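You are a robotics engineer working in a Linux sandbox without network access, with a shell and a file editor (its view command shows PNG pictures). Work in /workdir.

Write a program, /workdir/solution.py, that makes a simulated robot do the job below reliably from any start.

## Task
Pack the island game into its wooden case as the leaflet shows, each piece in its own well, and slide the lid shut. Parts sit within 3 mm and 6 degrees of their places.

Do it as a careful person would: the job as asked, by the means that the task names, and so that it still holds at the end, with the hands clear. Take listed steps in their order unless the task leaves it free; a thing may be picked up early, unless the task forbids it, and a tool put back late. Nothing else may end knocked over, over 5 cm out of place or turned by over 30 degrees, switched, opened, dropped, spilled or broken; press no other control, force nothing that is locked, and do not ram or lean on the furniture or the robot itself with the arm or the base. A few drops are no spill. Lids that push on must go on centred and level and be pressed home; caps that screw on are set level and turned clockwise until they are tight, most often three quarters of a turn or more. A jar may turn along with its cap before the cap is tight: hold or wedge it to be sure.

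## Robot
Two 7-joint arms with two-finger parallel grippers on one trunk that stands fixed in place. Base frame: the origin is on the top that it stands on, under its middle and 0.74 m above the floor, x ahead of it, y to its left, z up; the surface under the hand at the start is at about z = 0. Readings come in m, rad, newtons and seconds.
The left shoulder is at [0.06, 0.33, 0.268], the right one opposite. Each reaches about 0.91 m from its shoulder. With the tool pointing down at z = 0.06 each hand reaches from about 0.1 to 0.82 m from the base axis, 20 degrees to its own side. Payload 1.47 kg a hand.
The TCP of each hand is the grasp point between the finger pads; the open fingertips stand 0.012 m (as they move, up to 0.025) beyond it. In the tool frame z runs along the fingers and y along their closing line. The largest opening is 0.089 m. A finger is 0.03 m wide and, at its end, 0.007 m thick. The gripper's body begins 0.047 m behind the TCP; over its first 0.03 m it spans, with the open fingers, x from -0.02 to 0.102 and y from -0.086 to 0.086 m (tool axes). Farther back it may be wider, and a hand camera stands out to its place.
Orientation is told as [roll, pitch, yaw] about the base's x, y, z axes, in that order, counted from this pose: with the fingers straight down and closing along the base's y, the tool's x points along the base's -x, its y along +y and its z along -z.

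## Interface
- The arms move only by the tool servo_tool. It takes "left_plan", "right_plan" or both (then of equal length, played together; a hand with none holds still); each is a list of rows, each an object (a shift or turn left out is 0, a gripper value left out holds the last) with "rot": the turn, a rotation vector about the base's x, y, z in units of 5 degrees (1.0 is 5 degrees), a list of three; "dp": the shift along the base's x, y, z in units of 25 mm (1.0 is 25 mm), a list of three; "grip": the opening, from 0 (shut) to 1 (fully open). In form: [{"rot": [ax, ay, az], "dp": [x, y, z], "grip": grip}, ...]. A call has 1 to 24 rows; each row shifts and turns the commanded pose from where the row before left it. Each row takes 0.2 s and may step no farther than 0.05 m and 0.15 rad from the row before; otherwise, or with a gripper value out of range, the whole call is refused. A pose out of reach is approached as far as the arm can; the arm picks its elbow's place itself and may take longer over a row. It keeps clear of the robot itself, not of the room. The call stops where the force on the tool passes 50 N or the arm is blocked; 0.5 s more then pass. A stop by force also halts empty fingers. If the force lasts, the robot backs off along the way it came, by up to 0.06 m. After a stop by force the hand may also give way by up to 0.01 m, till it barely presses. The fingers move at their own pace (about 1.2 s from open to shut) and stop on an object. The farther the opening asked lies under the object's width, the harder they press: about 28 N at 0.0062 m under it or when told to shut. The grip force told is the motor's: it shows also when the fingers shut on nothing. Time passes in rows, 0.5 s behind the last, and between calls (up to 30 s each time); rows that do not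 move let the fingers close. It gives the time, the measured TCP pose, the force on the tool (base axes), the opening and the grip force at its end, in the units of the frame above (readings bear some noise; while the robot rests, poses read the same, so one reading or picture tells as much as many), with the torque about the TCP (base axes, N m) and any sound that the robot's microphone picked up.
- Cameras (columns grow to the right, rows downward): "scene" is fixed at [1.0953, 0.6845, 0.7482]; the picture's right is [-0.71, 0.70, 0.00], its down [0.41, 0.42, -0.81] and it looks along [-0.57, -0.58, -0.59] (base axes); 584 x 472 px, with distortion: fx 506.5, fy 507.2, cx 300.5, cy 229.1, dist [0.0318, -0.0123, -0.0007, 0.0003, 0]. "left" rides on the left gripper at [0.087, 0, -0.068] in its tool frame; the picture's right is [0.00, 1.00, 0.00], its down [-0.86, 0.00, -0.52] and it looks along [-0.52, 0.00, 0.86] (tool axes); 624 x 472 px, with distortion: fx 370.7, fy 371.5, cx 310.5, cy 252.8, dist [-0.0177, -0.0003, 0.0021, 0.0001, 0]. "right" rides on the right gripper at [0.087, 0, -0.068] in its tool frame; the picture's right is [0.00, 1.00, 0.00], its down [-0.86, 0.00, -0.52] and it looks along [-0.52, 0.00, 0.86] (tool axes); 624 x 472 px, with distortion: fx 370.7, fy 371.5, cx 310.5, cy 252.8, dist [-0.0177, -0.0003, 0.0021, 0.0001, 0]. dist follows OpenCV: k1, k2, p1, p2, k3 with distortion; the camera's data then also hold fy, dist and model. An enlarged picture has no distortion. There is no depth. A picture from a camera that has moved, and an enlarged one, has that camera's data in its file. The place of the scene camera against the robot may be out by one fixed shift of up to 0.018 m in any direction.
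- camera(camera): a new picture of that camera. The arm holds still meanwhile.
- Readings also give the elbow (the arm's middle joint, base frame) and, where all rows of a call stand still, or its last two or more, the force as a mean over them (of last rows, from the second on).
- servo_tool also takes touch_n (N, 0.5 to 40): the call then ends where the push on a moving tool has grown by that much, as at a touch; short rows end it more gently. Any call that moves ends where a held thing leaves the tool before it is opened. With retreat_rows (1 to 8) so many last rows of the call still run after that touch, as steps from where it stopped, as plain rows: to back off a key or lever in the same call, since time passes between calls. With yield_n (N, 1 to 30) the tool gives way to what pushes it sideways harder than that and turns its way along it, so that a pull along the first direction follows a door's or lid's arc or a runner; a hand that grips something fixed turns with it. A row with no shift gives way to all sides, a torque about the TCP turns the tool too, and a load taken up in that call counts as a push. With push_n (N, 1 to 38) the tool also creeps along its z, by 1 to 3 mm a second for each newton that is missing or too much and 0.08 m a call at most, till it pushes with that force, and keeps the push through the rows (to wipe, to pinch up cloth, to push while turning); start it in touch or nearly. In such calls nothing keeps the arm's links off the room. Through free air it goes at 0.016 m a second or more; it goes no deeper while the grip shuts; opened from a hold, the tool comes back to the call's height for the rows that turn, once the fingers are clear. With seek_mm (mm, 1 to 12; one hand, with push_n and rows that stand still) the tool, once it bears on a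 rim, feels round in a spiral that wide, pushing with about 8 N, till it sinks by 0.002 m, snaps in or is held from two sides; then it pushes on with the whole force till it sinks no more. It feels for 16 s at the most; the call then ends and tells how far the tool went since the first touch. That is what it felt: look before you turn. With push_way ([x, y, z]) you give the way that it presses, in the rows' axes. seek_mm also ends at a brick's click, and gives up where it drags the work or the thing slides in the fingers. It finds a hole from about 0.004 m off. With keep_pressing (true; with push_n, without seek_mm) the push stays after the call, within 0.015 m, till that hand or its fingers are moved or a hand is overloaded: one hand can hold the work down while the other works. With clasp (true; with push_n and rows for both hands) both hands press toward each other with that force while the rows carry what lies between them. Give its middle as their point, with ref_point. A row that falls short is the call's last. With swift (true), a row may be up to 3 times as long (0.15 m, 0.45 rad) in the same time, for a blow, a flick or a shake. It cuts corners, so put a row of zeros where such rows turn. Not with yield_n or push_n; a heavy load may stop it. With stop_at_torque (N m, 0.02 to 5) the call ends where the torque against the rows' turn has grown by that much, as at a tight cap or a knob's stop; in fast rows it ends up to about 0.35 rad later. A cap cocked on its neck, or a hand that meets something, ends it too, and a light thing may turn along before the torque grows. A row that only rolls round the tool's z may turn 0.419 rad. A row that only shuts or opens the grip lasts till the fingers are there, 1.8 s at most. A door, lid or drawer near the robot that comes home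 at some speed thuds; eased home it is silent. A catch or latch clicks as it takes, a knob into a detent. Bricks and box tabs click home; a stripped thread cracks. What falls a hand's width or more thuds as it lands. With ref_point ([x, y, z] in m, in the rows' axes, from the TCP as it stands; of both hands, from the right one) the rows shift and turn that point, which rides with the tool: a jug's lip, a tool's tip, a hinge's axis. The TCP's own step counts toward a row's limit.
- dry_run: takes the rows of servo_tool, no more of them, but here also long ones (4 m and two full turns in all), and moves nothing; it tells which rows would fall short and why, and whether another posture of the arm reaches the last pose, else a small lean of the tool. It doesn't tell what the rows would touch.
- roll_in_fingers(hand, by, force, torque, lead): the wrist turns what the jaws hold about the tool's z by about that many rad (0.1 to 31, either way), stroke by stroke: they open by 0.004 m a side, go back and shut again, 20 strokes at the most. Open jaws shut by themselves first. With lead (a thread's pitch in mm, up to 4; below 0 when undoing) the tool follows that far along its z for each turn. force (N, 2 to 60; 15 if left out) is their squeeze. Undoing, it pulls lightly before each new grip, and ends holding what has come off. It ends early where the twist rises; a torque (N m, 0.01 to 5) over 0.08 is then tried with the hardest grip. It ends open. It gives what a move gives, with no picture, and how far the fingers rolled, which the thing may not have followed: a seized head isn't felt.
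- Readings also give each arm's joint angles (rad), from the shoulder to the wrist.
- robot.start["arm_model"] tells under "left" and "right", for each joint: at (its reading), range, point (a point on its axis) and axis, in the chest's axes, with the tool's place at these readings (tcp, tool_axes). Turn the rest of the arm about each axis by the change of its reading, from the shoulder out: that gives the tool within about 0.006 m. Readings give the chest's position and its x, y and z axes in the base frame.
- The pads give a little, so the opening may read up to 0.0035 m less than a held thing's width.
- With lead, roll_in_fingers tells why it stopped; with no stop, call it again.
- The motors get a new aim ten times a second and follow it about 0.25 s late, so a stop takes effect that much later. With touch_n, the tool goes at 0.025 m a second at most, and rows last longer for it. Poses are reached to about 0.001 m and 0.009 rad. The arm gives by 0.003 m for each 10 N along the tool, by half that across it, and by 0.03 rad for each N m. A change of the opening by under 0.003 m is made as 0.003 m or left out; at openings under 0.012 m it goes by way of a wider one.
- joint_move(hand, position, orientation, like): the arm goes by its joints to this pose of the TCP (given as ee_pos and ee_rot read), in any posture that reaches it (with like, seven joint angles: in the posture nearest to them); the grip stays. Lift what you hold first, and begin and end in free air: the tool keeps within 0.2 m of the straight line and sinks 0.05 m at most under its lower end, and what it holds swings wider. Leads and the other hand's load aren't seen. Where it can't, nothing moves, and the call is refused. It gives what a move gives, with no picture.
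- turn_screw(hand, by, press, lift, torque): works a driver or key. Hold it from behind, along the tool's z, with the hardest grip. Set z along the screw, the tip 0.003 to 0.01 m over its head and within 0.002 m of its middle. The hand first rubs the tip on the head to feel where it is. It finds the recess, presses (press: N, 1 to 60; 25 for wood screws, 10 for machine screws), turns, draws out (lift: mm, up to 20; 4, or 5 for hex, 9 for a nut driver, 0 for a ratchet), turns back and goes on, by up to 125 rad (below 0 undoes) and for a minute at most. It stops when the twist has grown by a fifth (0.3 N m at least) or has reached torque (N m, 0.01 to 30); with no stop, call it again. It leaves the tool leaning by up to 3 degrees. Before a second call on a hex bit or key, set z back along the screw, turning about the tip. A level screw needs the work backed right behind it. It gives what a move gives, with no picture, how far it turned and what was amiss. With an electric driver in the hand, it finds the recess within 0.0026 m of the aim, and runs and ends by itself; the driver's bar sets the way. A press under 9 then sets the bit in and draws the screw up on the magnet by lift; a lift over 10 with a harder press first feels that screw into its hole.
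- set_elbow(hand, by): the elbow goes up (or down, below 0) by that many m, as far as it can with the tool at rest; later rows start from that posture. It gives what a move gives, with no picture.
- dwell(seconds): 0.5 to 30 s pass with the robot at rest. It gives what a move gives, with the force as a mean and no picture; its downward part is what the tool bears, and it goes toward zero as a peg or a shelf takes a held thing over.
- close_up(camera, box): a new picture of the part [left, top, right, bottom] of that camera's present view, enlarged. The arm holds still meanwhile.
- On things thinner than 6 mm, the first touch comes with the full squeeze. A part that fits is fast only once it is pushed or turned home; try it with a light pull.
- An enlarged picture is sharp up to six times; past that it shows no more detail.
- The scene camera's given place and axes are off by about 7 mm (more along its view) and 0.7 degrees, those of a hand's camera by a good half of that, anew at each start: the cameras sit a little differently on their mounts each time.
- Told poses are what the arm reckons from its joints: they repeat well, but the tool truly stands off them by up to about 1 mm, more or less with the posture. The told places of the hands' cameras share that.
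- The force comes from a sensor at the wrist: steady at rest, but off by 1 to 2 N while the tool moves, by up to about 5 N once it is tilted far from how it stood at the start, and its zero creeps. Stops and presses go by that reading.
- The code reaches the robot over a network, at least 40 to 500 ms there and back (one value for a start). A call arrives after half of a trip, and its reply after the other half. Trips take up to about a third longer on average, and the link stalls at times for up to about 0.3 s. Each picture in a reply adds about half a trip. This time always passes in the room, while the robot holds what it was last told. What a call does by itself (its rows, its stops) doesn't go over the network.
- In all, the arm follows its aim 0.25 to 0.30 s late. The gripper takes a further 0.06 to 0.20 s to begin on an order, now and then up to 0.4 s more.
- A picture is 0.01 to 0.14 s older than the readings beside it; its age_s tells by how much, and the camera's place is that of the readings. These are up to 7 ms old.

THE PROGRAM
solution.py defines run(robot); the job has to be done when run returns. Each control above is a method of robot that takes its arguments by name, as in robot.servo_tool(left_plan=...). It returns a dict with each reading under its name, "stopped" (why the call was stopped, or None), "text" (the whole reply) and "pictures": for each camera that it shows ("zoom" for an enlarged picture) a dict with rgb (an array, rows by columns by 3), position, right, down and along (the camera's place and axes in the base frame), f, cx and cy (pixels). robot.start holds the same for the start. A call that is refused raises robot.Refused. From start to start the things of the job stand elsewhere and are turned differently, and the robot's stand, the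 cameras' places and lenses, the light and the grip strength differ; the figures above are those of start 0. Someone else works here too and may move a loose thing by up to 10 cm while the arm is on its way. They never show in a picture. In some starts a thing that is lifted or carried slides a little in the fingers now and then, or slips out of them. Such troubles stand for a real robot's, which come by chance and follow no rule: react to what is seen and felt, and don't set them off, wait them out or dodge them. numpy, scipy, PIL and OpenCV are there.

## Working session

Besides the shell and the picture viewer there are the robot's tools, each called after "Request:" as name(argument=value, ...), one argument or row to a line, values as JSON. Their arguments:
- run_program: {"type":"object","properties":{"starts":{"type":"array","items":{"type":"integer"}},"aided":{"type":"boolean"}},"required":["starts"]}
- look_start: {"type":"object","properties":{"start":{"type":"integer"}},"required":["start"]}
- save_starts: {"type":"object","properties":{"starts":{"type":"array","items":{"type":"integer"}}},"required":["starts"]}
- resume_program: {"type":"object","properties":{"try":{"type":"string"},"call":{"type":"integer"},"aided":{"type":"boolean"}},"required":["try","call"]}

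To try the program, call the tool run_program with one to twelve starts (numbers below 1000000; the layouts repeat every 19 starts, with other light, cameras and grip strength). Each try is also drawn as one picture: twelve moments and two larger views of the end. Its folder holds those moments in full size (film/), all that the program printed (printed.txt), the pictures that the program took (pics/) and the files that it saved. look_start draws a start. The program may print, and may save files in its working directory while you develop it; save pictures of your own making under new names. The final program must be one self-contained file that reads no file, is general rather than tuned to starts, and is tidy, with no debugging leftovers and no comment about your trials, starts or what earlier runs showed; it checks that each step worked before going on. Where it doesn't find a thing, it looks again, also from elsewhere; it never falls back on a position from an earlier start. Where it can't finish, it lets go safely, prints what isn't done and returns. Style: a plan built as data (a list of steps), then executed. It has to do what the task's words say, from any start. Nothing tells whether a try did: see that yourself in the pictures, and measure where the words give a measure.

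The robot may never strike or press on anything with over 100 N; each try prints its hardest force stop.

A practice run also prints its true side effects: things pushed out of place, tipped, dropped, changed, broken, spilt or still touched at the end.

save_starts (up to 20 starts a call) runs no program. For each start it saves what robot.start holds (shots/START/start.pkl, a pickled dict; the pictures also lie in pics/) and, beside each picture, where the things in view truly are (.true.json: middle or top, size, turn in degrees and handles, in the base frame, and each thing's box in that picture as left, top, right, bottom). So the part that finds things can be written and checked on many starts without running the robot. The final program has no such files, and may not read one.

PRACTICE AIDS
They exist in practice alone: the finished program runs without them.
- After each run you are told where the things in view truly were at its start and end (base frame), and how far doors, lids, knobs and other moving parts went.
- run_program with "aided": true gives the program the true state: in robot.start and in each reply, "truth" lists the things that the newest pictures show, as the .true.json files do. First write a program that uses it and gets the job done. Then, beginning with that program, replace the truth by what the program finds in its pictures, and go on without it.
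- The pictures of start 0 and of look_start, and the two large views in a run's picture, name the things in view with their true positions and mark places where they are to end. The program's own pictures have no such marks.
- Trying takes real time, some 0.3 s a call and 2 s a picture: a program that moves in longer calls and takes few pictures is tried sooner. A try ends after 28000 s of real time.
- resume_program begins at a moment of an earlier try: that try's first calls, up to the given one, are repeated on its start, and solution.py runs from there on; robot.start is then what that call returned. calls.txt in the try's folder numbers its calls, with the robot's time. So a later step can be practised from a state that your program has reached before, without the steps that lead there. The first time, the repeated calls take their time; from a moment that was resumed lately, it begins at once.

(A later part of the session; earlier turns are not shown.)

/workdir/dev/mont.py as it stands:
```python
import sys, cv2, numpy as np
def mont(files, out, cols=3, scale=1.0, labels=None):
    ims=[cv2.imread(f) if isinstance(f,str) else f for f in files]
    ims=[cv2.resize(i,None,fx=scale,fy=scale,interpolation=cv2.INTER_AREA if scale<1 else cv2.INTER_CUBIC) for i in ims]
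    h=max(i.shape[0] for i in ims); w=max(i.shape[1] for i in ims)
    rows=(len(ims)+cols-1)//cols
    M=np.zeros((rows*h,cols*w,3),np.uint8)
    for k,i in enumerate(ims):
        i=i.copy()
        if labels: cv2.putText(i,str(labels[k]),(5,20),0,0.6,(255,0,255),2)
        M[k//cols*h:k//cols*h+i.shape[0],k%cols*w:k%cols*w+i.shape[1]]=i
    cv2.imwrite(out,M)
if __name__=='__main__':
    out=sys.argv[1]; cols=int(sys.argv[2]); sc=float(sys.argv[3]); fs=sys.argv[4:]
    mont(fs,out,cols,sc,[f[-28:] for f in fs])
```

```bash
cd /workdir && cat dev/p2_vision.py
```

```text
# -------------------------------------------------------------------- vision

Fit = namedtuple("Fit", "pose edges paint seen matches")


def freedom(x=0.0, y=0.0, z=0.0, roll=0.0, pitch=0.0, yaw=0.0, frame=np.eye(4)):
    """The twists by which a guessed pose may be off, given along the axes of frame (mm, degrees)."""
    spread = np.r_[x, y, z, np.radians([roll, pitch, yaw])]
    return (np.kron(np.eye(2), frame[:3, :3]) * spread)[:, spread > 0]


def tones(rgb):
    """Two colour ratios that shading leaves nearly alone, and the brightness."""
    log = np.log(np.maximum(rgb, 0) + 6)
    return log[..., 0] - log[..., 1], log[..., 1] - log[..., 2], rgb.max(-1)


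def likeness(paint, a, b, value):
    """How much, from 0 to 1, these tones look like the paint."""
    (a0, b0), (a1, b1), darkest, brightest = PAINTS[paint]
    share = np.clip(((a - a0) * (a1 - a0) + (b - b0) * (b1 - b0)) / ((a1 - a0) ** 2 + (b1 - b0) ** 2), 0, 1)
    ideal_a, ideal_b = a0 + share * (a1 - a0), b0 + share * (b1 - b0)
    off = np.hypot(a - ideal_a, b - ideal_b) / (0.055 + 0.1 * np.hypot(ideal_a, ideal_b))
    return np.clip(1.7 - off, 0, 1) * np.clip(np.minimum(value - darkest, brightest - value) / 30 + 0.5, 0, 1)


class View:
    """One picture, free of distortion, with its camera and whatever blocks the sight."""

    def __init__(self, picture, mount=np.eye(4), blocks=()):
        self.focal = np.array([picture["f"], picture.get("fy", picture["f"])])
        self.centre = np.array([picture["cx"], picture["cy"]]) - 0.5
        self.size = np.array(picture["rgb"].shape[1::-1])
        rgb = picture["rgb"].astype(np.float32)
        if picture.get("dist") is not None:
            lens = np.array([[self.focal[0], 0, self.centre[0]], [0, self.focal[1], self.centre[1]], [0, 0, 1]])
            maps = cv2.initUndistortRectifyMap(lens, np.array(picture["dist"], float), None, lens,
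                                               tuple(map(int, self.size)), cv2.CV_32FC1)
            rgb = cv2.remap(rgb, *maps, cv2.INTER_CUBIC, borderMode=cv2.BORDER_REPLICATE)
        self.rgb = cv2.GaussianBlur(rgb, (0, 0), 0.7)
        axes = Rotation.from_matrix(np.c_[picture["right"], picture["down"], picture["along"]]).as_matrix()
        self.told = rigid(axes, 1000 * np.array(picture["position"]))
        self.pose = self.told @ mount
        self.blocks = list(blocks)
        self.maps = {}

    @property
    def eye(self):
        return self.pose[:3, 3]

    def project(self, points, pose=None):
        local = apply(inverse(self.pose if pose is None else pose), points)
        return self.centre + self.focal * local[..., :2] / np.maximum(local[..., 2:], 1.0)

    def cast(self, pixels, z):
        """Where the rays through these pixels come down to height z."""
        rays = level((pixels - self.centre) / self.focal, 1.0) @ self.pose[:3, :3].T
        return self.eye + rays * ((z - self.eye[2]) / np.minimum(rays[:, 2], -1e-3))[:, None]

    def sees(self, points, blocks=(), margin=4):
        pixels = self.project(points)
        seen = ((pixels >= margin) & (pixels < self.size - margin - 1)).all(-1)
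        for block in [*self.blocks, *blocks]:
            seen[seen] = ~block.hides(points[seen], self.eye)
        return seen

    def sample(self, pixels):
        pixels = pixels.astype(np.float32)
        return cv2.remap(self.rgb, pixels[..., 0], pixels[..., 1], cv2.INTER_LINEAR, borderMode=cv2.BORDER_REPLICATE)

    def map(self, paint):
        """The likeness of each pixel to the paint; a pip also needs white around it."""
        if paint not in self.maps:
            self.maps[paint] = likeness(paint, *tones(self.rgb)).astype(np.float32)
            if paint == "pip":
                width = int(8 * self.focal[0] / self.eye[2]) | 1
                closed = cv2.morphologyEx(self.rgb, cv2.MORPH_CLOSE, np.ones((width, width), np.uint8))
                dip = 1 - self.rgb.max(-1) / np.maximum(closed.max(-1), 1)
                self.maps[paint] = (np.clip(5 * dip - 0.8, 0, 1) * likeness("white", *tones(closed))).astype(np.float32)
        return self.maps[paint]

    def lookup(self, paints, pixels):
        """The likeness of the pixels (..., n, 2) to their n paints."""
        columns, rows = np.moveaxis(np.clip(np.rint(pixels), 0, self.size - 1).astype(int), -1, 0)
        found = np.zeros(rows.shape)
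        for paint in np.unique(paints):
            chosen = paints == paint
            found[..., chosen] = self.map(paint)[rows[..., chosen], columns[..., chosen]]
        return found


def facing_spots(view, shape, pose):
    """The spots that the shape turns to the camera, and the areas that they show it."""
    eye = apply(inverse(pose), view.eye)
    slant = (unit(eye - shape.spots["at"]) * shape.spots["normal"]).sum(1)
    chosen = (slant > 0.1) & ~shape.hides(shape.spots["at"], eye)
    return shape.spots[chosen], shape.spots["area"][chosen] * slant[chosen]


class Contour:
    """The marks of a posed shape that a view shows, and the picture across each of them."""

    def __init__(self, view, shape, pose, blocks):
        eye = apply(inverse(pose), view.eye)
        marks = shape.marks
        sight = unit(eye - marks["at"])
        own, beyond = (sight * marks["normal"]).sum(1), (sight * marks["beyond"]).sum(1)
        shown = (own > 0) & ((beyond <= 0) | (marks["sharp"] & (own >= beyond)))
        marks, sight, outline = marks[shown], sight[shown], beyond[shown] <= 0
        ridge = marks["normal"] + marks["beyond"]
        graze = unit(np.cross(marks["along"], sight))
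        bulge = np.where(outline[:, None], graze, unit(ridge))
        core = ridge / np.maximum(1 + (marks["normal"] * marks["beyond"]).sum(1), 0.1)[:, None]
        local = marks["at"] + marks["round"][:, None] * (bulge - core)
        open_to_view = ~shape.hides(local, eye)
        chosen = open_to_view & view.sees(apply(pose, local), blocks)
        self.view, self.possible = view, open_to_view.sum()
        self.local, self.paints, self.outline = local[chosen], marks["paint"][chosen], outline[chosen]
        self.weight = np.where(self.outline, 1.0, 0.4)
        points = apply(pose, self.local)
        self.pixels = view.project(points)
        along = unit(view.project(apply(pose, self.local + 0.1 * marks["along"][chosen])) - self.pixels)
        self.along, self.outward = along, np.c_[-along[:, 1], along[:, 0]]
        slope = np.stack([((view.project(points + 0.1 * axis) - self.pixels) * self.outward).sum(1) / 0.1
                          for axis in np.eye(3)], 1)
        self.jacobian = np.c_[slope, np.cross(points - pose[:3, 3], slope)]

    def edges(self, reach, step):
        """Offsets across the marks, how much each is like the expected edge, and the contrast there."""
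        offsets = np.arange(-reach - 4, reach + 4 + step / 2, step)
        across = self.pixels[:, None] + offsets[:, None] * self.outward[:, None]
        rgb = sum(self.view.sample(across + k * self.along[:, None]) for k in (-1.5, 0, 1.5)) / 3
        slope = gaussian_filter1d(rgb, 0.7 / step, axis=1, order=1, mode="nearest") / step
        shade = unit(rgb + 6)
        hue_slope = slope - shade * (slope * shade).sum(-1, keepdims=True)
        contrast = np.sqrt((slope ** 2).sum(-1) + 6 * (hue_slope ** 2).sum(-1))
        strength = contrast / (np.linalg.norm(rgb, axis=-1) + 60)
        like = np.zeros(contrast.shape)
        for paint in np.unique(self.paints):
            like[self.paints == paint] = likeness(paint, *tones(rgb[self.paints == paint]))
        side = int(round(2 / step))
        within, without = np.roll(like, side, 1), np.roll(like, -side, 1) * self.outline[:, None]
        merit = strength ** 2 / (strength ** 2 + 0.02 ** 2) * (0.5 + 0.5 * within) * (1 - 0.4 * without)
        peak = (contrast >= np.roll(contrast, 1, 1)) & (contrast > np.roll(contrast, -1, 1))
        return offsets, merit * (peak & (abs(offsets) <= reach)), contrast

    def nearest_edges(self, reach):
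        """For each mark the offset of its best edge, to a fraction of a pixel, and that edge's merit."""
        offsets, merit, contrast = self.edges(reach, 0.5)
        best = np.clip((merit * np.exp(-0.5 * (offsets / reach) ** 2)).argmax(1), 1, len(offsets) - 2)
        rows = np.arange(len(best))
        before, here, after = (contrast[rows, best + k] for k in (-1, 0, 1))
        part = 0.25 * (after - before) / np.maximum(2 * here - before - after, 1e-6)
        return offsets[best] + np.clip(part, -0.5, 0.5), merit[rows, best]


def contours_of(views, shape, pose, blocks):
    contours = [Contour(view, shape, pose, blocks) for view in views]
    return [contour for contour in contours if len(contour.pixels) >= 8]


def sweep(contours, basis, spent, spread):
    """The change of pose, in units of basis, that lays the most marks onto edges."""
    random = np.random.default_rng(0)
    jacobian = np.vstack([contour.jacobian for contour in contours]) @ basis
    weight = np.concatenate([contour.weight for contour in contours])
    scale = np.linalg.norm(jacobian, axis=1).mean()
    reach = int(np.clip(2.5 * spread * scale, 4, 70))
    merit = np.vstack([contour.edges(reach, 1.0)[1] for contour in contours])
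    best, scatter = np.zeros(len(spent)), np.eye(len(spent)) * spread
    for _ in range(7):
        width = max(1.5, 0.7 * np.linalg.norm(jacobian @ scatter, axis=1).mean())
        tent = -abs(np.arange(-int(width) - 1, int(width) + 2))[None] / (width + 1)
        field = grey_dilation(merit, structure=tent, mode="constant")
        trials = np.r_[[best], best + random.normal(size=(400, len(best))) @ scatter.T]
        columns = np.clip(np.rint(trials @ jacobian.T).astype(int) + reach + 4, 0, merit.shape[1] - 1)
        score = field[np.arange(len(weight)), columns] @ weight / weight.sum()
        elite = trials[np.argsort(0.004 * ((trials + spent) ** 2).sum(1) - score)[:30]]
        best = elite[0]
        scatter = np.linalg.cholesky((elite - best).T @ (elite - best) / 30 + 1e-6 * np.eye(len(best)))
    return best


def refine(views, shape, pose, basis, blocks=(), spreads=(1.0, 0.3)):
    """Fit a shape to the views, starting at pose and moving it within the freedom given by basis."""
    spent = np.zeros(basis.shape[1])
    for spread, reach in [(spread, None) for spread in spreads] + [(None, 3), (None, 2), (None, 2)]:
        contours = contours_of(views, shape, pose, blocks)
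        if not contours:
            return Fit(pose, 0.0, 0.0, 0.0, [])
        if spread:
            change = sweep(contours, basis, spent, spread)
        else:
            found = [contour.nearest_edges(reach) for contour in contours]
            offset, merit = map(np.concatenate, zip(*found))
            jacobian = np.vstack([contour.jacobian for contour in contours]) @ basis
            weight = np.concatenate([contour.weight for contour in contours])
            change = np.zeros(len(spent))
            for _ in range(5):
                trust = weight * merit / (1 + ((offset - jacobian @ change) / (0.25 * reach)) ** 2)
                change = np.linalg.solve(jacobian.T * trust @ jacobian + np.eye(len(spent)),
                                         jacobian.T @ (trust * offset) - spent)
        pose, spent = nudge(pose, basis @ change), spent + change
    met = np.minimum(2 * merit, 1) * np.clip(2 - abs(offset - jacobian @ change) / 0.8, 0, 1)
    matches = [(contour.view, contour.local, contour.pixels + o[:, None] * contour.outward, contour.outward,
                m * contour.weight) for contour, (o, m) in zip(contours, found)]
    seen = max(len(contour.pixels) / contour.possible for contour in contours)
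    return Fit(pose, met @ weight / weight.sum(), paint_match(views, shape, pose, blocks), seen, matches)


def paint_match(views, shape, pose, blocks=()):
    """The share of the shape's visible surface that has the right colour in the views."""
    right, total = 0.0, 1e-9
    for view in views:
        spots, areas = facing_spots(view, shape, pose)
        points = apply(pose, spots["at"])
        areas = areas * view.sees(points, blocks)
        right += areas @ view.lookup(spots["paint"], view.project(points))
        total += areas.sum()
    return right / total


def key_pixels(view, shape, distance):
    """Pixels at which the middle of the shape might be, going by its key colour."""
    span = np.median(shape.size) * view.focal[0] / distance
    density = cv2.blur(view.map(shape.key), (int(span) | 1,) * 2)
    step = max(1, int(span / (16 if shape.key == "pip" else 11)))
    rows, columns = np.nonzero(density[::step, ::step] > {"pip": 0.04, "pink": 0.1}.get(shape.key, 0.22))
    return np.c_[columns, rows] * float(step)


def propose(view, shape, places, attitude, yaws, count):
    """The few poses, at these places and turns, whose colours agree best with the view."""
    scored = []
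    cells = np.floor(places[:, :2] / (2 * shape.size.max()))
    for cell in np.unique(cells, axis=0):
        group = places[(cells == cell).all(1)]
        for yaw in yaws:
            rotation = (turn("z", yaw) @ attitude)[:3, :3]
            spots, areas = facing_spots(view, shape, rigid(rotation, group.mean(0)))
            pixels = view.project(group[:, None] + spots["at"] @ rotation.T)
            framed = ((pixels >= 0) & (pixels < view.size)).all(-1)
            score = ((view.lookup(spots["paint"], pixels) - 0.4) * framed) @ areas
            scored += [(score[i], rigid(rotation, group[i])) for i in best_apart(score, group, shape.size.min())]
    chosen = []
    for score, pose in sorted(scored, key=lambda entry: -entry[0]):
        if score > 0 and not any(near(pose, other, np.median(shape.size) / 2, 40) for _, other in chosen):
            chosen.append((score, pose))
            if len(chosen) == count:
                break
    return chosen


def best_apart(score, places, distance):
    """The index of the best score, and of the best one well away from it."""
    first = score.argmax()
    far = np.linalg.norm(places - places[first], axis=1) > distance
    return {first, np.where(far, score, -np.inf).argmax() if far.any() else first}


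def find_tray(view, middle, blocks):
    """The pose of a square tray near middle, by the straight edges of its rim, and how clear they are."""
    cell, half = 2.0, 150
    ticks = np.arange(-half, half + 1) * cell
    plane = np.stack([*np.meshgrid(ticks, ticks, indexing="ij"), np.full((len(ticks),) * 2, 15.0)], -1)
    points = plane + [middle[0], middle[1], 0]
    grey = np.log(view.sample(view.project(points)).sum(-1) + 30)
    valid = cv2.erode(view.sees(points, blocks).astype(np.float32), np.ones((5, 5), np.uint8))
    rim, best = int(round(142 / cell)), (-1.0, None)
    for yaw in np.arange(-45, 45, 1.0):
        warp = cv2.getRotationMatrix2D((half, half), -yaw, 1.0)
        turned, mask = (cv2.warpAffine(image, warp, image.shape) for image in (grey, valid))
        mask = cv2.erode(mask, np.ones((5, 5), np.uint8))
        score = 0
        for axis in (0, 1):
            run = (2 * rim - 10, 1) if axis == 0 else (1, 2 * rim - 10)
            ridge = np.clip(-gaussian_filter1d(turned, 1.2, axis=axis, order=2) / 0.02, -1, 1) * mask
            line = np.sqrt(np.maximum(cv2.blur(ridge, run), 0) + 0.05)
            score = score + np.roll(line, rim, axis) + np.roll(line, -rim, axis)
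        score = score[rim:-rim, rim:-rim] / 4
        i, j = np.unravel_index(score.argmax(), score.shape)
        if score[i, j] > best[0]:
            best = score[i, j], shift(*middle[:2]) @ turn("z", yaw) @ shift(ticks[i + rim], ticks[j + rim])
    return best[1], best[0]


def solve_mount(matches, pose):
    """How a hand camera truly sits, from edges of the case (standing on the table) in several views.

    Returns the correction to the camera's told pose, the case's pose and the worst view's misfit in pixels.
    """
    def unpack(x):
        return nudge(np.eye(4), x[:6] * [4, 4, 8, 0.007, 0.007, 0.007]), shift(x[6], x[7]) @ turn("z", x[8])

    def misfits(x):
        mount, case = unpack(x)
        return [((view.project(apply(case, local), view.told @ mount) - pixels) * outward).sum(1)[merit > 0.4]
                for view, local, pixels, outward, merit in matches]

    x = np.r_[np.zeros(6), pose[:2, 3], heading(pose)]
    for scale in (5.0, 0.4):
        x = least_squares(lambda x: np.concatenate([*misfits(x), x[:6]]), x, loss="soft_l1", f_scale=scale).x
    return *unpack(x), max(np.median(abs(misfit)) for misfit in misfits(x))
```

```bash
cd /workdir && cat dev/xlib.py dev/vt.py && cat dev/e3.py
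```

```text
import numpy as np, cv2, pickle, time
from scipy.spatial.transform import Rotation as Rot
DOWN=np.diag([-1.,1,-1])
def ori(yaw=0,pitch=0,roll=0):
    return Rot.from_euler('xyz',[roll,pitch,yaw],degrees=True).as_matrix()@DOWN
class X:
    def __init__(s,robot):
        s.r=robot; s.st=robot.start; s.truth=robot.start.get('truth'); s.n=0
    def pose(s,h): return np.array(s.st[h+'_ee_pos']),Rot.from_euler('xyz',s.st[h+'_ee_rot']).as_matrix()@DOWN
    def rows(s,h,p,R=None,grip=None,step=0.04,n=None):
        p0,R0=s.pose(h)
        rv=np.zeros(3) if R is None else Rot.from_matrix(R@R0.T).as_rotvec()
        d=np.array(p)-p0
        n=n or int(max(1,np.ceil(np.linalg.norm(d)/step),np.ceil(np.linalg.norm(rv)/0.14)))
        row={'dp':list(d/n/0.025),'rot':list(np.degrees(rv)/5/n)}
        if grip is not None: row['grip']=grip
        return [row]*n
    def servo(s,h,rows,**k):
        for i in range(0,len(rows),24):
            s.st=s.r.servo_tool(**{h+'_plan':rows[i:i+24]},**k)
            if s.st['stopped']: print('STOP',s.st['stopped']); break
        return s.st
    def go(s,h,p,R=None,grip=None,step=0.04,**k):
        s.servo(h,s.rows(h,p,R,grip,step),**k); s.show(h,'go %s'%np.round(p,4)); return s.st
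    def grip(s,h,gap):
        s.servo(h,[{'grip':gap/0.089}]); s.show(h,'grip %.4f'%gap)
    def show(s,h,t=''):
        st=s.st; print(st['time_s'],h,t,st[h+'_ee_pos'],st[h+'_ee_rot'],'F',st[h+'_contact_force'],'T',st[h+'_torque'],'gap',st[h+'_finger_gap'],st[h+'_grasp_force'],[l for l in st['text'].split('\n') if 'sound' in l or 'heard' in l])
    def pic(s,c,name,box=None):
        r=s.r.camera(camera=c) if box is None else s.r.close_up(camera=c,box=[int(b) for b in box])
        p=dict(r['pictures'][c if box is None else 'zoom']); p['cam']=c
        p['state']={k:v for k,v in s.st.items() if k not in('pictures','text','arm_model')}; p['truth']=r.get('truth')
        if box is None: s.last=p
        cv2.imwrite(name+'.png',p['rgb'][:,:,::-1]); pickle.dump(p,open(name+'.pkl','wb')); return p
    def zoom(s,c,name,pt,half,p=None):
        p=p or s.last; d=np.array(pt)-p['position']; z=d@p['along']
        u=p['cx']+p['f']*(d@p['right'])/z; v=p['cy']+p['f']*(d@p['down'])/z
        H,W=p['rgb'].shape[:2]; a=half*p['f']/z; b=a*H/W
        return s.pic(c,name,[max(0,u-a),max(0,v-b),min(W,u+a),min(H,v+b)])
    def T(s,name): return [t for t in s.truth if name in t['name']]
    def view(s,h,pt,dist,yaw=0,pitch=0,roll=0):
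        R=ori(yaw,pitch,roll); cam=np.array(pt)-dist*R@np.array([-0.5175,0,0.8557])
        return s.go(h,cam-R@np.array([0.087,0,-0.068]),R)
class Kin:
    def __init__(s,start,h):
        m=start['arm_model'][h]; c=np.array(start['chest position'])
        s.q0=np.array(m['at']); s.lim=np.array(m['range']); s.pt=np.array(m['point'])+c; s.ax=np.array(m['axis']); s.ax/=np.linalg.norm(s.ax,axis=1)[:,None]
        s.tcp=np.array(m['tcp'])+c; s.R0=np.array(m['tool_axes']).T; s.sg=np.sign(s.ax[0,2])
    def fk(s,q):
        R=np.eye(3); t=np.zeros(3); P=[];A=[]
        Rs=Rot.from_rotvec(s.ax*(q-s.q0)[:,None]).as_matrix()
        for i in range(7):
            P.append(R@s.pt[i]+t); A.append(R@s.ax[i])
            t=t+R@(s.pt[i]-Rs[i]@s.pt[i]); R=R@Rs[i]
        return R@s.tcp+t,R@s.R0,np.array(P),np.array(A)
    def ik(s,p,R,q3=0):
        d=np.array(p)-s.pt[0]; az=np.arctan2(d[1],d[0]); yaw=np.arctan2(-R[0,1],R[1,1])
        q=np.array([s.sg*az,0.3,q3,2.0,0,1.0,(s.sg*(az-yaw))%(2*np.pi)-np.pi]); fr=[0,1,3,4,5,6]
        for it in range(100):
            x,Rx,P,A=s.fk(q); e=np.r_[p-x,Rot.from_matrix(R@Rx.T).as_rotvec()*0.3]
            if np.linalg.norm(e)<1e-5: break
            J=np.r_[np.cross(A,x-P).T,A.T*0.3][:,fr]
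            dq=np.linalg.solve(J.T@J+1e-4*np.eye(6),J.T@e); q[fr]+=dq*min(1,0.3/np.abs(dq).max())
        q[6]=(q[6]+np.pi)%(2*np.pi)-np.pi
        return q,np.linalg.norm(e)
def jm(s,h,p,R,q3=0):
    k=Kin(s.r.start,h); q,e=k.ik(np.array(p),R,q3)
    try: s.st=s.r.joint_move(hand=h,position=[float(v) for v in p],orientation=list(Rot.from_matrix(R@DOWN).as_euler('xyz')),like=list(q))
    except s.r.Refused as ex: print('REFUSED',ex)
    s.show(h,'jm %s'%np.round(p,4)); print('     like',np.round(q,3),round(e,4),'got',s.st[h+'_joint angles'],s.st['stopped'])
X.jm=jm
def jview(s,h,pt,dist,yaw=0,tilt=0):
    R=ori(yaw,tilt); cam=np.array(pt)-dist*R@np.array([-0.5175,0,0.8557])
    s.jm(h,cam-R@np.array([0.087,0,-0.068]),R)
X.jview=jview
def tip(g): return 0.012+np.sqrt(0.055**2-(0.035465-(0.089-g)/2)**2)-0.042039
def Rz(a): return Rot.from_euler('z',a,degrees=True).as_matrix()
def quiet(f):
    def run(robot):
        import io,contextlib,traceback
        with open('log.txt','w') as o, contextlib.redirect_stdout(o):
            try: f(robot)
            except Exception: traceback.print_exc(file=o)
    return run
import glob,pickle,json,time,sys
for f in sorted(glob.glob('dev/p[12]_*.py')): exec(compile(open(f).read(),f,'exec'))
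from mont import mont
DOWN=rigid(np.diag([-1.,1,-1]))
def tool(st,h): return rigid(Rotation.from_euler('xyz',st[h+'_ee_rot']).as_matrix(),1000*np.array(st[h+'_ee_pos']))@DOWN
def mkview(p,st,h,mount=np.eye(4)): return View(p,mount,[b.at(tool(st,h)) for b in finger_blocks(1000*st[h+'_finger_gap'])] if h!='scene' else [])
def load(f,mount=np.eye(4)):
    p=pickle.load(open(f,'rb')); v=mkview(p,p['state'],p['cam'],mount); v.p=p; return v
def draw(v,items,blocks=(),sc=1):
    im=cv2.resize(np.clip(v.rgb,0,255).astype('u1')[:,:,::-1],None,fx=sc,fy=sc,interpolation=cv2.INTER_CUBIC)
    for sh,pose in items:
        c=Contour(v,sh,pose,blocks)
        for p,o in zip(c.pixels,c.outline): cv2.circle(im,tuple(np.rint(((p+.5)*sc-.5)*16).astype(int).tolist()),16,(0,255,0) if o else (255,0,255),-1,cv2.LINE_AA,4)
    return im
def ps(p): return '%s yaw %.2f lean %.1f'%(p[:3,3].round(2),heading(p),lean(p))
def fs(f): return '%s e%.2f p%.2f s%.2f'%(ps(f.pose),f.edges,f.paint,f.seen)
np.set_printoptions(suppress=True,linewidth=200)
@quiet
def run(robot):
    x=X(robot)
    C=np.array([0.4921,0.0979,0]); A=88.4
    x.jview('left',[0.5,0.05,0.2],0.27,-90,-59)
    B=x.T('box'); D=x.T('deck')
    jobs=[('red',B[0],(-78,46,6),90,32,14,(0,0)),('blue',B[1],(-26,46,6),90,32,14,(1.2,0)),('green',B[2],(26,46,6),90,32,14,(1.5,-1.5)),('yellow',B[3],(78,46,6),90,32,14,(0,0)),
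      ('teal',D[0],(-66,-6,5),180,18,16,(0,0)),('orange',D[1],(-66,-46,5),180,18,16,(-1,1)),('timer',x.T('timer')[0],(24,-5,10),90,75,12,(0,0)),('pawn',x.T('pawn')[0],(89,-3,8),180,20,26,(0,0)),('die',x.T('die')[0],(0,-49,12),90,20,10,(1,1))]
    for n,t,w,rel,wd,depth,off in jobs:
        print('==',n); h='right'; wd*=1e-3
        z=t['foot_top_z'][1]-depth*1e-3+tip(wd); p=np.r_[t['centre'][:2],z]; R=ori(90+rel)
        x.jm(h,p+[0,0,0.06],R); x.grip(h,min(0.089,wd+0.014)); x.pic(h,n+'_hover')
        x.go(h,p,R,touch_n=8); x.grip(h,wd-0.006); x.pic(h,n+'_grip')
        x.go(h,p+[0,0,0.08],R)
        if n in('pawn','timer','orange','die'):
            x.jm(h,[0.5,0.05,0.22],R); x.pic('left',n+'_side'); x.zoom('left',n+'_sidez',[0.5,0.05,0.215],0.06)
        q=C+Rz(A)@(np.array(w)+[off[0],off[1],0])*1e-3+[0,0,z-0.005]; R=ori(A+rel); rim=0.020-w[2]*1e-3
        x.jm(h,q+[0,0,0.08],R); x.pic(h,n+'_over')
        x.go(h,q+[0,0,rim+0.004],R,touch_n=6); x.pic(h,n+'_low')
        st=x.go(h,q-[0,0,0.002],R,step=0.002,touch_n=4)
        if st[h+'_ee_pos'][2]>q[2]+0.003:
            x.servo(h,[{}]*3,push_n=6,seek_mm=3); x.show(h,'seek'); print(x.st['text'].split('time_s')[0], [l for l in x.st['text'].split('\n')[-3:] if 'chest' not in l])
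        x.grip(h,wd+0.004); x.go(h,x.pose(h)[0]+[0,0,0.08]); x.pic(h,n+'_done')
```

View /workdir/start0/pics/000_scene.png

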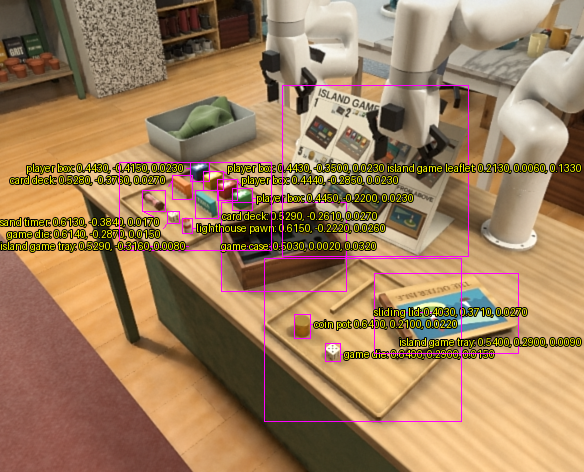

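```bash
cd /workdir && ls runs/004_start4 runs/006_start4 runs/003_start1 | head -150 | tr '\n' ' ' && cat shots/0/pics/000_scene.true.json | head -c 5000; python3 dev/mont.py dev/m.png 5 0.62 $(for i in $(seq 0 18); do echo shots/$i/pics/000_scene.png; done)
```

```text
runs/003_start1: calls.txt case_top.pkl case_top.png case_z.pkl case_z.png case_z1.pkl case_z1.png case_z2.pkl case_z2.png case_z3.pkl case_z3.png case_z4.pkl case_z4.png film film.png grip_20.pkl grip_20.png grip_20b.pkl grip_20b.png grip_open.pkl grip_open.png grip_openb.pkl grip_openb.png grip_openc.pkl grip_openc.png lid_top.pkl lid_top.png mouth.pkl mouth.png mouth1.pkl mouth1.png mouth2.pkl mouth2.png own20.pkl own20.png pics printed.txt s.pkl s.png solution.py tray_top.pkl tray_top.png  runs/004_start4: a_box.pkl a_box.png a_deck.pkl a_deck.png a_die.pkl a_die.png a_pawn.pkl a_pawn.png a_pot.pkl a_pot.png a_timer.pkl a_timer.png b_deck.pkl b_deck.png b_die.pkl b_die.png b_pawn.pkl b_pawn.png b_timer.pkl b_timer.png calls.txt case1.pkl case1.png case2.pkl case2.png case2_0.pkl case2_0.png case2_1.pkl case2_1.png case3.pkl case3.png case3_0.pkl case3_0.png case3_1.pkl case3_1.png case4.pkl case4.png case4_0.pkl case4_0.png case4_1.pkl case4_1.png case5.pkl case5.png case5_0.pkl case5_0.png case5_1.pkl case5_1.png case6.pkl case6.png film film.png lid1.pkl lid1.png lid2.pkl lid2.png lid3.pkl lid3.png lid4.pkl lid4.png mouth.pkl mouth.png mouth1.pkl mouth1.png mouth2.pkl mouth2.png mouthb.pkl mouthb.png mouthb1.pkl mouthb1.png mouthb2.pkl mouthb2.png pics pot.pkl pot.png printed.txt solution.py tray1.pkl tray1.png tray2.pkl tray2.png tray3.pkl tray3.png  runs/006_start4: arm1.pkl arm1.png arm2.pkl arm2.png arm3.pkl arm3.png arm4.pkl arm4.png arm5.pkl arm5.png arm5z.pkl arm5z.png calls.txt drag.pkl drag.png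 film film.png hold0.pkl hold0.png hold15.pkl hold15.png {"time_s": 0.0, "things": [{"name": "game case", "centre": [0.503, 0.002, 0.032], "size": [0.24, 0.17, 0.064], "yaw": 158.0, "tilt": 0, "foot_top_z": [0.0, 0.064], "box": [221, 202, 346, 291]}, {"name": "player box", "centre": [0.444, -0.285, 0.023], "size": [0.032, 0.042, 0.036], "yaw": 89.0, "tilt": 0, "foot_top_z": [0.005, 0.041], "box": [217, 179, 237, 200]}, {"name": "player box", "centre": [0.443, -0.415, 0.023], "size": [0.032, 0.042, 0.036], "yaw": 89.0, "tilt": 0, "foot_top_z": [0.005, 0.041], "box": [190, 162, 209, 181]}, {"name": "player box", "centre": [0.445, -0.22, 0.023], "size": [0.032, 0.042, 0.036], "yaw": 89.0, "tilt": 0, "foot_top_z": [0.005, 0.041], "box": [232, 188, 252, 210]}, {"name": "player box", "centre": [0.443, -0.35, 0.023], "size": [0.032, 0.042, 0.036], "yaw": 89.0, "tilt": 0, "foot_top_z": [0.005, 0.041], "box": [203, 171, 223, 190]}, {"name": "card deck", "centre": [0.529, -0.261, 0.027], "size": [0.068, 0.018, 0.044], "yaw": 89.0, "tilt": 0, "foot_top_z": [0.005, 0.049], "box": [195, 190, 218, 218]}, {"name": "card deck", "centre": [0.528, -0.376, 0.027], "size": [0.068, 0.018, 0.044], "yaw": 89.0, "tilt": 0, "foot_top_z": [0.005, 0.049], "box": [172, 175, 192, 199]}, {"name": "sand timer", "centre": [0.613, -0.384, 0.017], "size": [0.028, 0.024, 0.075], "yaw": 179.0, "tilt": 90, "foot_top_z": [0.005, 0.029], "box": [142, 190, 165, 211]}, {"name": "game die", "centre": [0.614, -0.287, 0.015], "size": [0.02, 0.02, 0.02], "yaw": 89.0, "tilt": 0, "foot_top_z": [0.005, 0.025], "box": [167, 211, 179, 223]}, {"name": "game die", "centre": [0.64, 0.29, 0.015], "size": [0.02, 0.02, 0.02], "yaw": 90.0, "tilt": 0, "foot_top_z": [0.005, 0.025], "box": [325, 343, 340, 361]}, {"name": "coin pot",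 "centre": [0.64, 0.21, 0.022], "size": [0.03, 0.03, 0.033], "yaw": 90.0, "tilt": 0, "foot_top_z": [0.005, 0.038], "box": [294, 314, 310, 338]}, {"name": "lighthouse pawn", "centre": [0.615, -0.222, 0.026], "size": [0.02, 0.02, 0.041], "yaw": 89.0, "tilt": 0, "foot_top_z": [0.005, 0.046], "box": [182, 218, 192, 233]}, {"name": "sliding lid", "centre": [0.403, 0.371, 0.027], "size": [0.231, 0.161, 0.021], "yaw": -26.0, "tilt": 2, "foot_top_z": [0.013, 0.041], "box": [374, 273, 518, 353]}, {"name": "island game leaflet", "centre": [0.213, 0.006, 0.133], "size": [0.42, 0.193, 0.265], "yaw": 96.0, "tilt": 0, "foot_top_z": [0.0, 0.265], "box": [282, 85, 468, 256]}, {"name": "island game tray", "centre": [0.54, 0.29, 0.009], "size": [0.29, 0.29, 0.017], "yaw": 90.0, "tilt": 0, "foot_top_z": [0.0, 0.017], "box": [264, 258, 461, 421]}, {"name": "island game tray", "centre": [0.529, -0.316, 0.008], "size": [0.29, 0.29, 0.016], "yaw": 89.0, "tilt": 0, "foot_top_z": [0.0, 0.016], "box": [119, 162, 271, 250]}]}
```

View /workdir/dev/m.png

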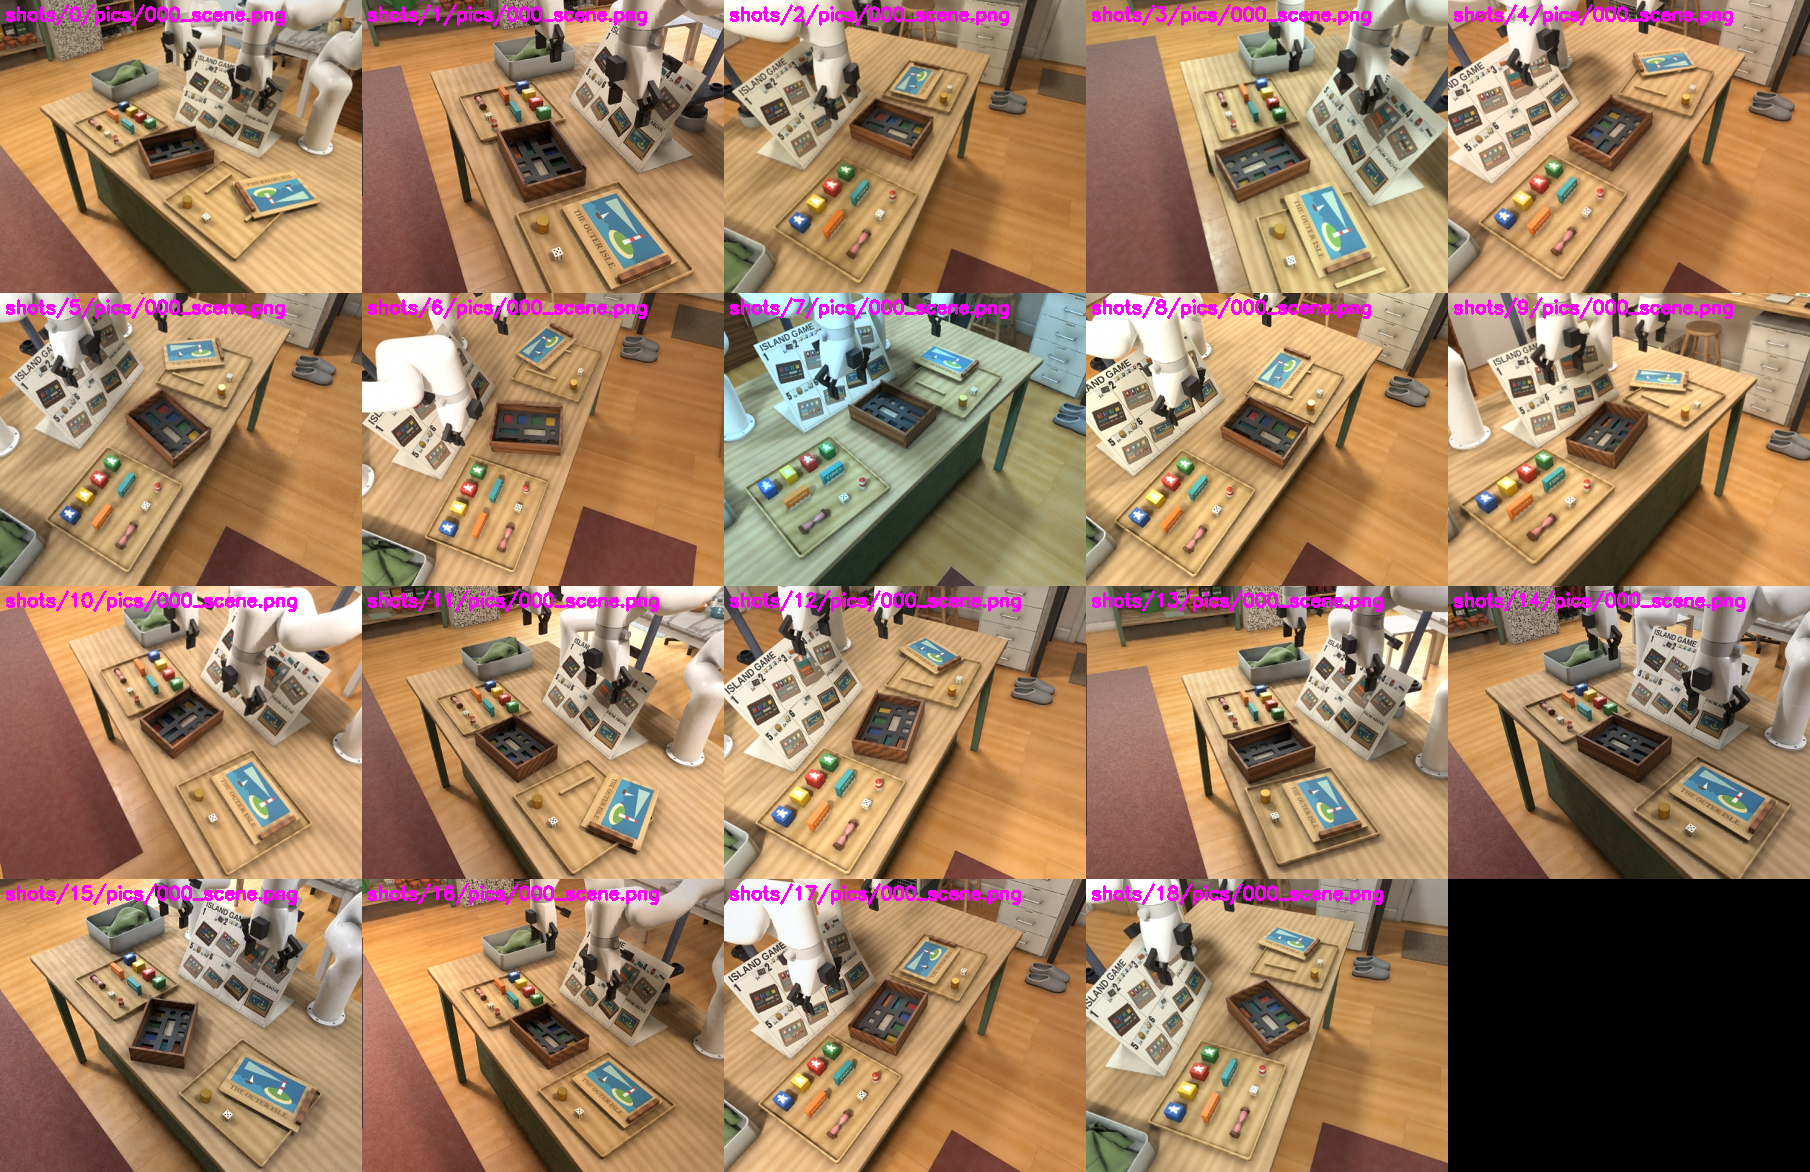

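```bash
cd /workdir && python3 dev/mont.py dev/m.png 3 1.0 runs/004_start4/{mouth,mouth1,mouth2,mouthb,mouthb1,mouthb2}.png runs/003_start1/{mouth,mouth1,mouth2}.png; python3 dev/mont.py dev/m2.png 3 1.0 runs/004_start4/lid{1,2,3,4}.png runs/003_start1/lid_top.png runs/006_start4/leaflet.png; cat dev/e2.py
```

```text
def run(robot):
    x=X(robot)
    c=np.array(x.T('case')[0]['centre']); lid=np.array(x.T('lid')[0]['centre'])
    x.jm('left',[0.42,0.42,0.28],ori(180)); print(x.st['text'][:300])
    x.jm('right',[0.42,-0.3,0.28],ori(180))
    k=0
    for yaw,tilt,dist in ((180,0,0.26),(180,28,0.26),(-90,10,0.25),(0,25,0.25),(100,10,0.25),(180,0,0.19)):
        k+=1; x.jview('right',c,dist,yaw,tilt); x.pic('right','case%d'%k)
        if k in(2,4,3,5):
            for j,dy in enumerate((-0.06,0.06)): x.zoom('right','case%d_%d'%(k,j),c+[0,dy,0],0.1)
    for i in range(2):
        x.servo('right',[{'dp':[0,0,0]}]*5); print(x.st['right_joint angles'])
    p,R=x.pose('right')
    for i in range(2):
        x.go('right',p+[0,0,0.1]); print(x.st['right_joint angles'])
        x.go('right',p+[0,-0.35,0.1]); print(x.st['right_joint angles'])
        x.go('right',p); print(x.st['right_joint angles'])
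    x.jview('right',[0.56,-0.22,0.02],0.2,180,0); x.pic('right','tray1')
    for n,i in (('timer',0),('pawn',0),('die',0),('deck',0),('box',0)): x.zoom('right','a_'+n,x.T(n)[i]['centre'],0.05)
    x.jview('right',[0.58,-0.2,0.02],0.2,-110,-15); x.pic('right','tray2')
    for n,i in (('timer',0),('pawn',0),('die',0),('deck',0)): x.zoom('right','b_'+n,x.T(n)[i]['centre'],0.05)
    x.jview('right',[0.515,-0.215,0.02],0.36,180,15); x.pic('right','tray3')
    x.jm('right',[0.42,-0.4,0.28],ori(180))
    k=0
    for yaw,tilt,dist in ((180,0,0.26),(180,20,0.35),(-90,-10,0.25),(90,10,0.25)):
        k+=1; x.jview('left',lid,dist,yaw,tilt); x.pic('left','lid%d'%k)
    x.jview('left',x.T('pot')[0]['centre'],0.2,-140,-15); x.pic('left','pot'); x.zoom('left','a_pot',x.T('pot')[0]['centre'],0.05)
    x.jview('left',c+[0,0.11,0.03],0.2,-90,-20); x.pic('left','mouth')
    x.zoom('left','mouth1',c+[0.08,0.115,0.028],0.03); x.zoom('left','mouth2',c+[-0.078,0.12,0.028],0.03)
    x.jview('left',c+[0,0.11,0.03],0.21,180,20); x.pic('left','mouthb')
    x.zoom('left','mouthb1',c+[0.08,0.115,0.028],0.03); x.zoom('left','mouthb2',c+[-0.078,0.11,0.028],0.03)
```

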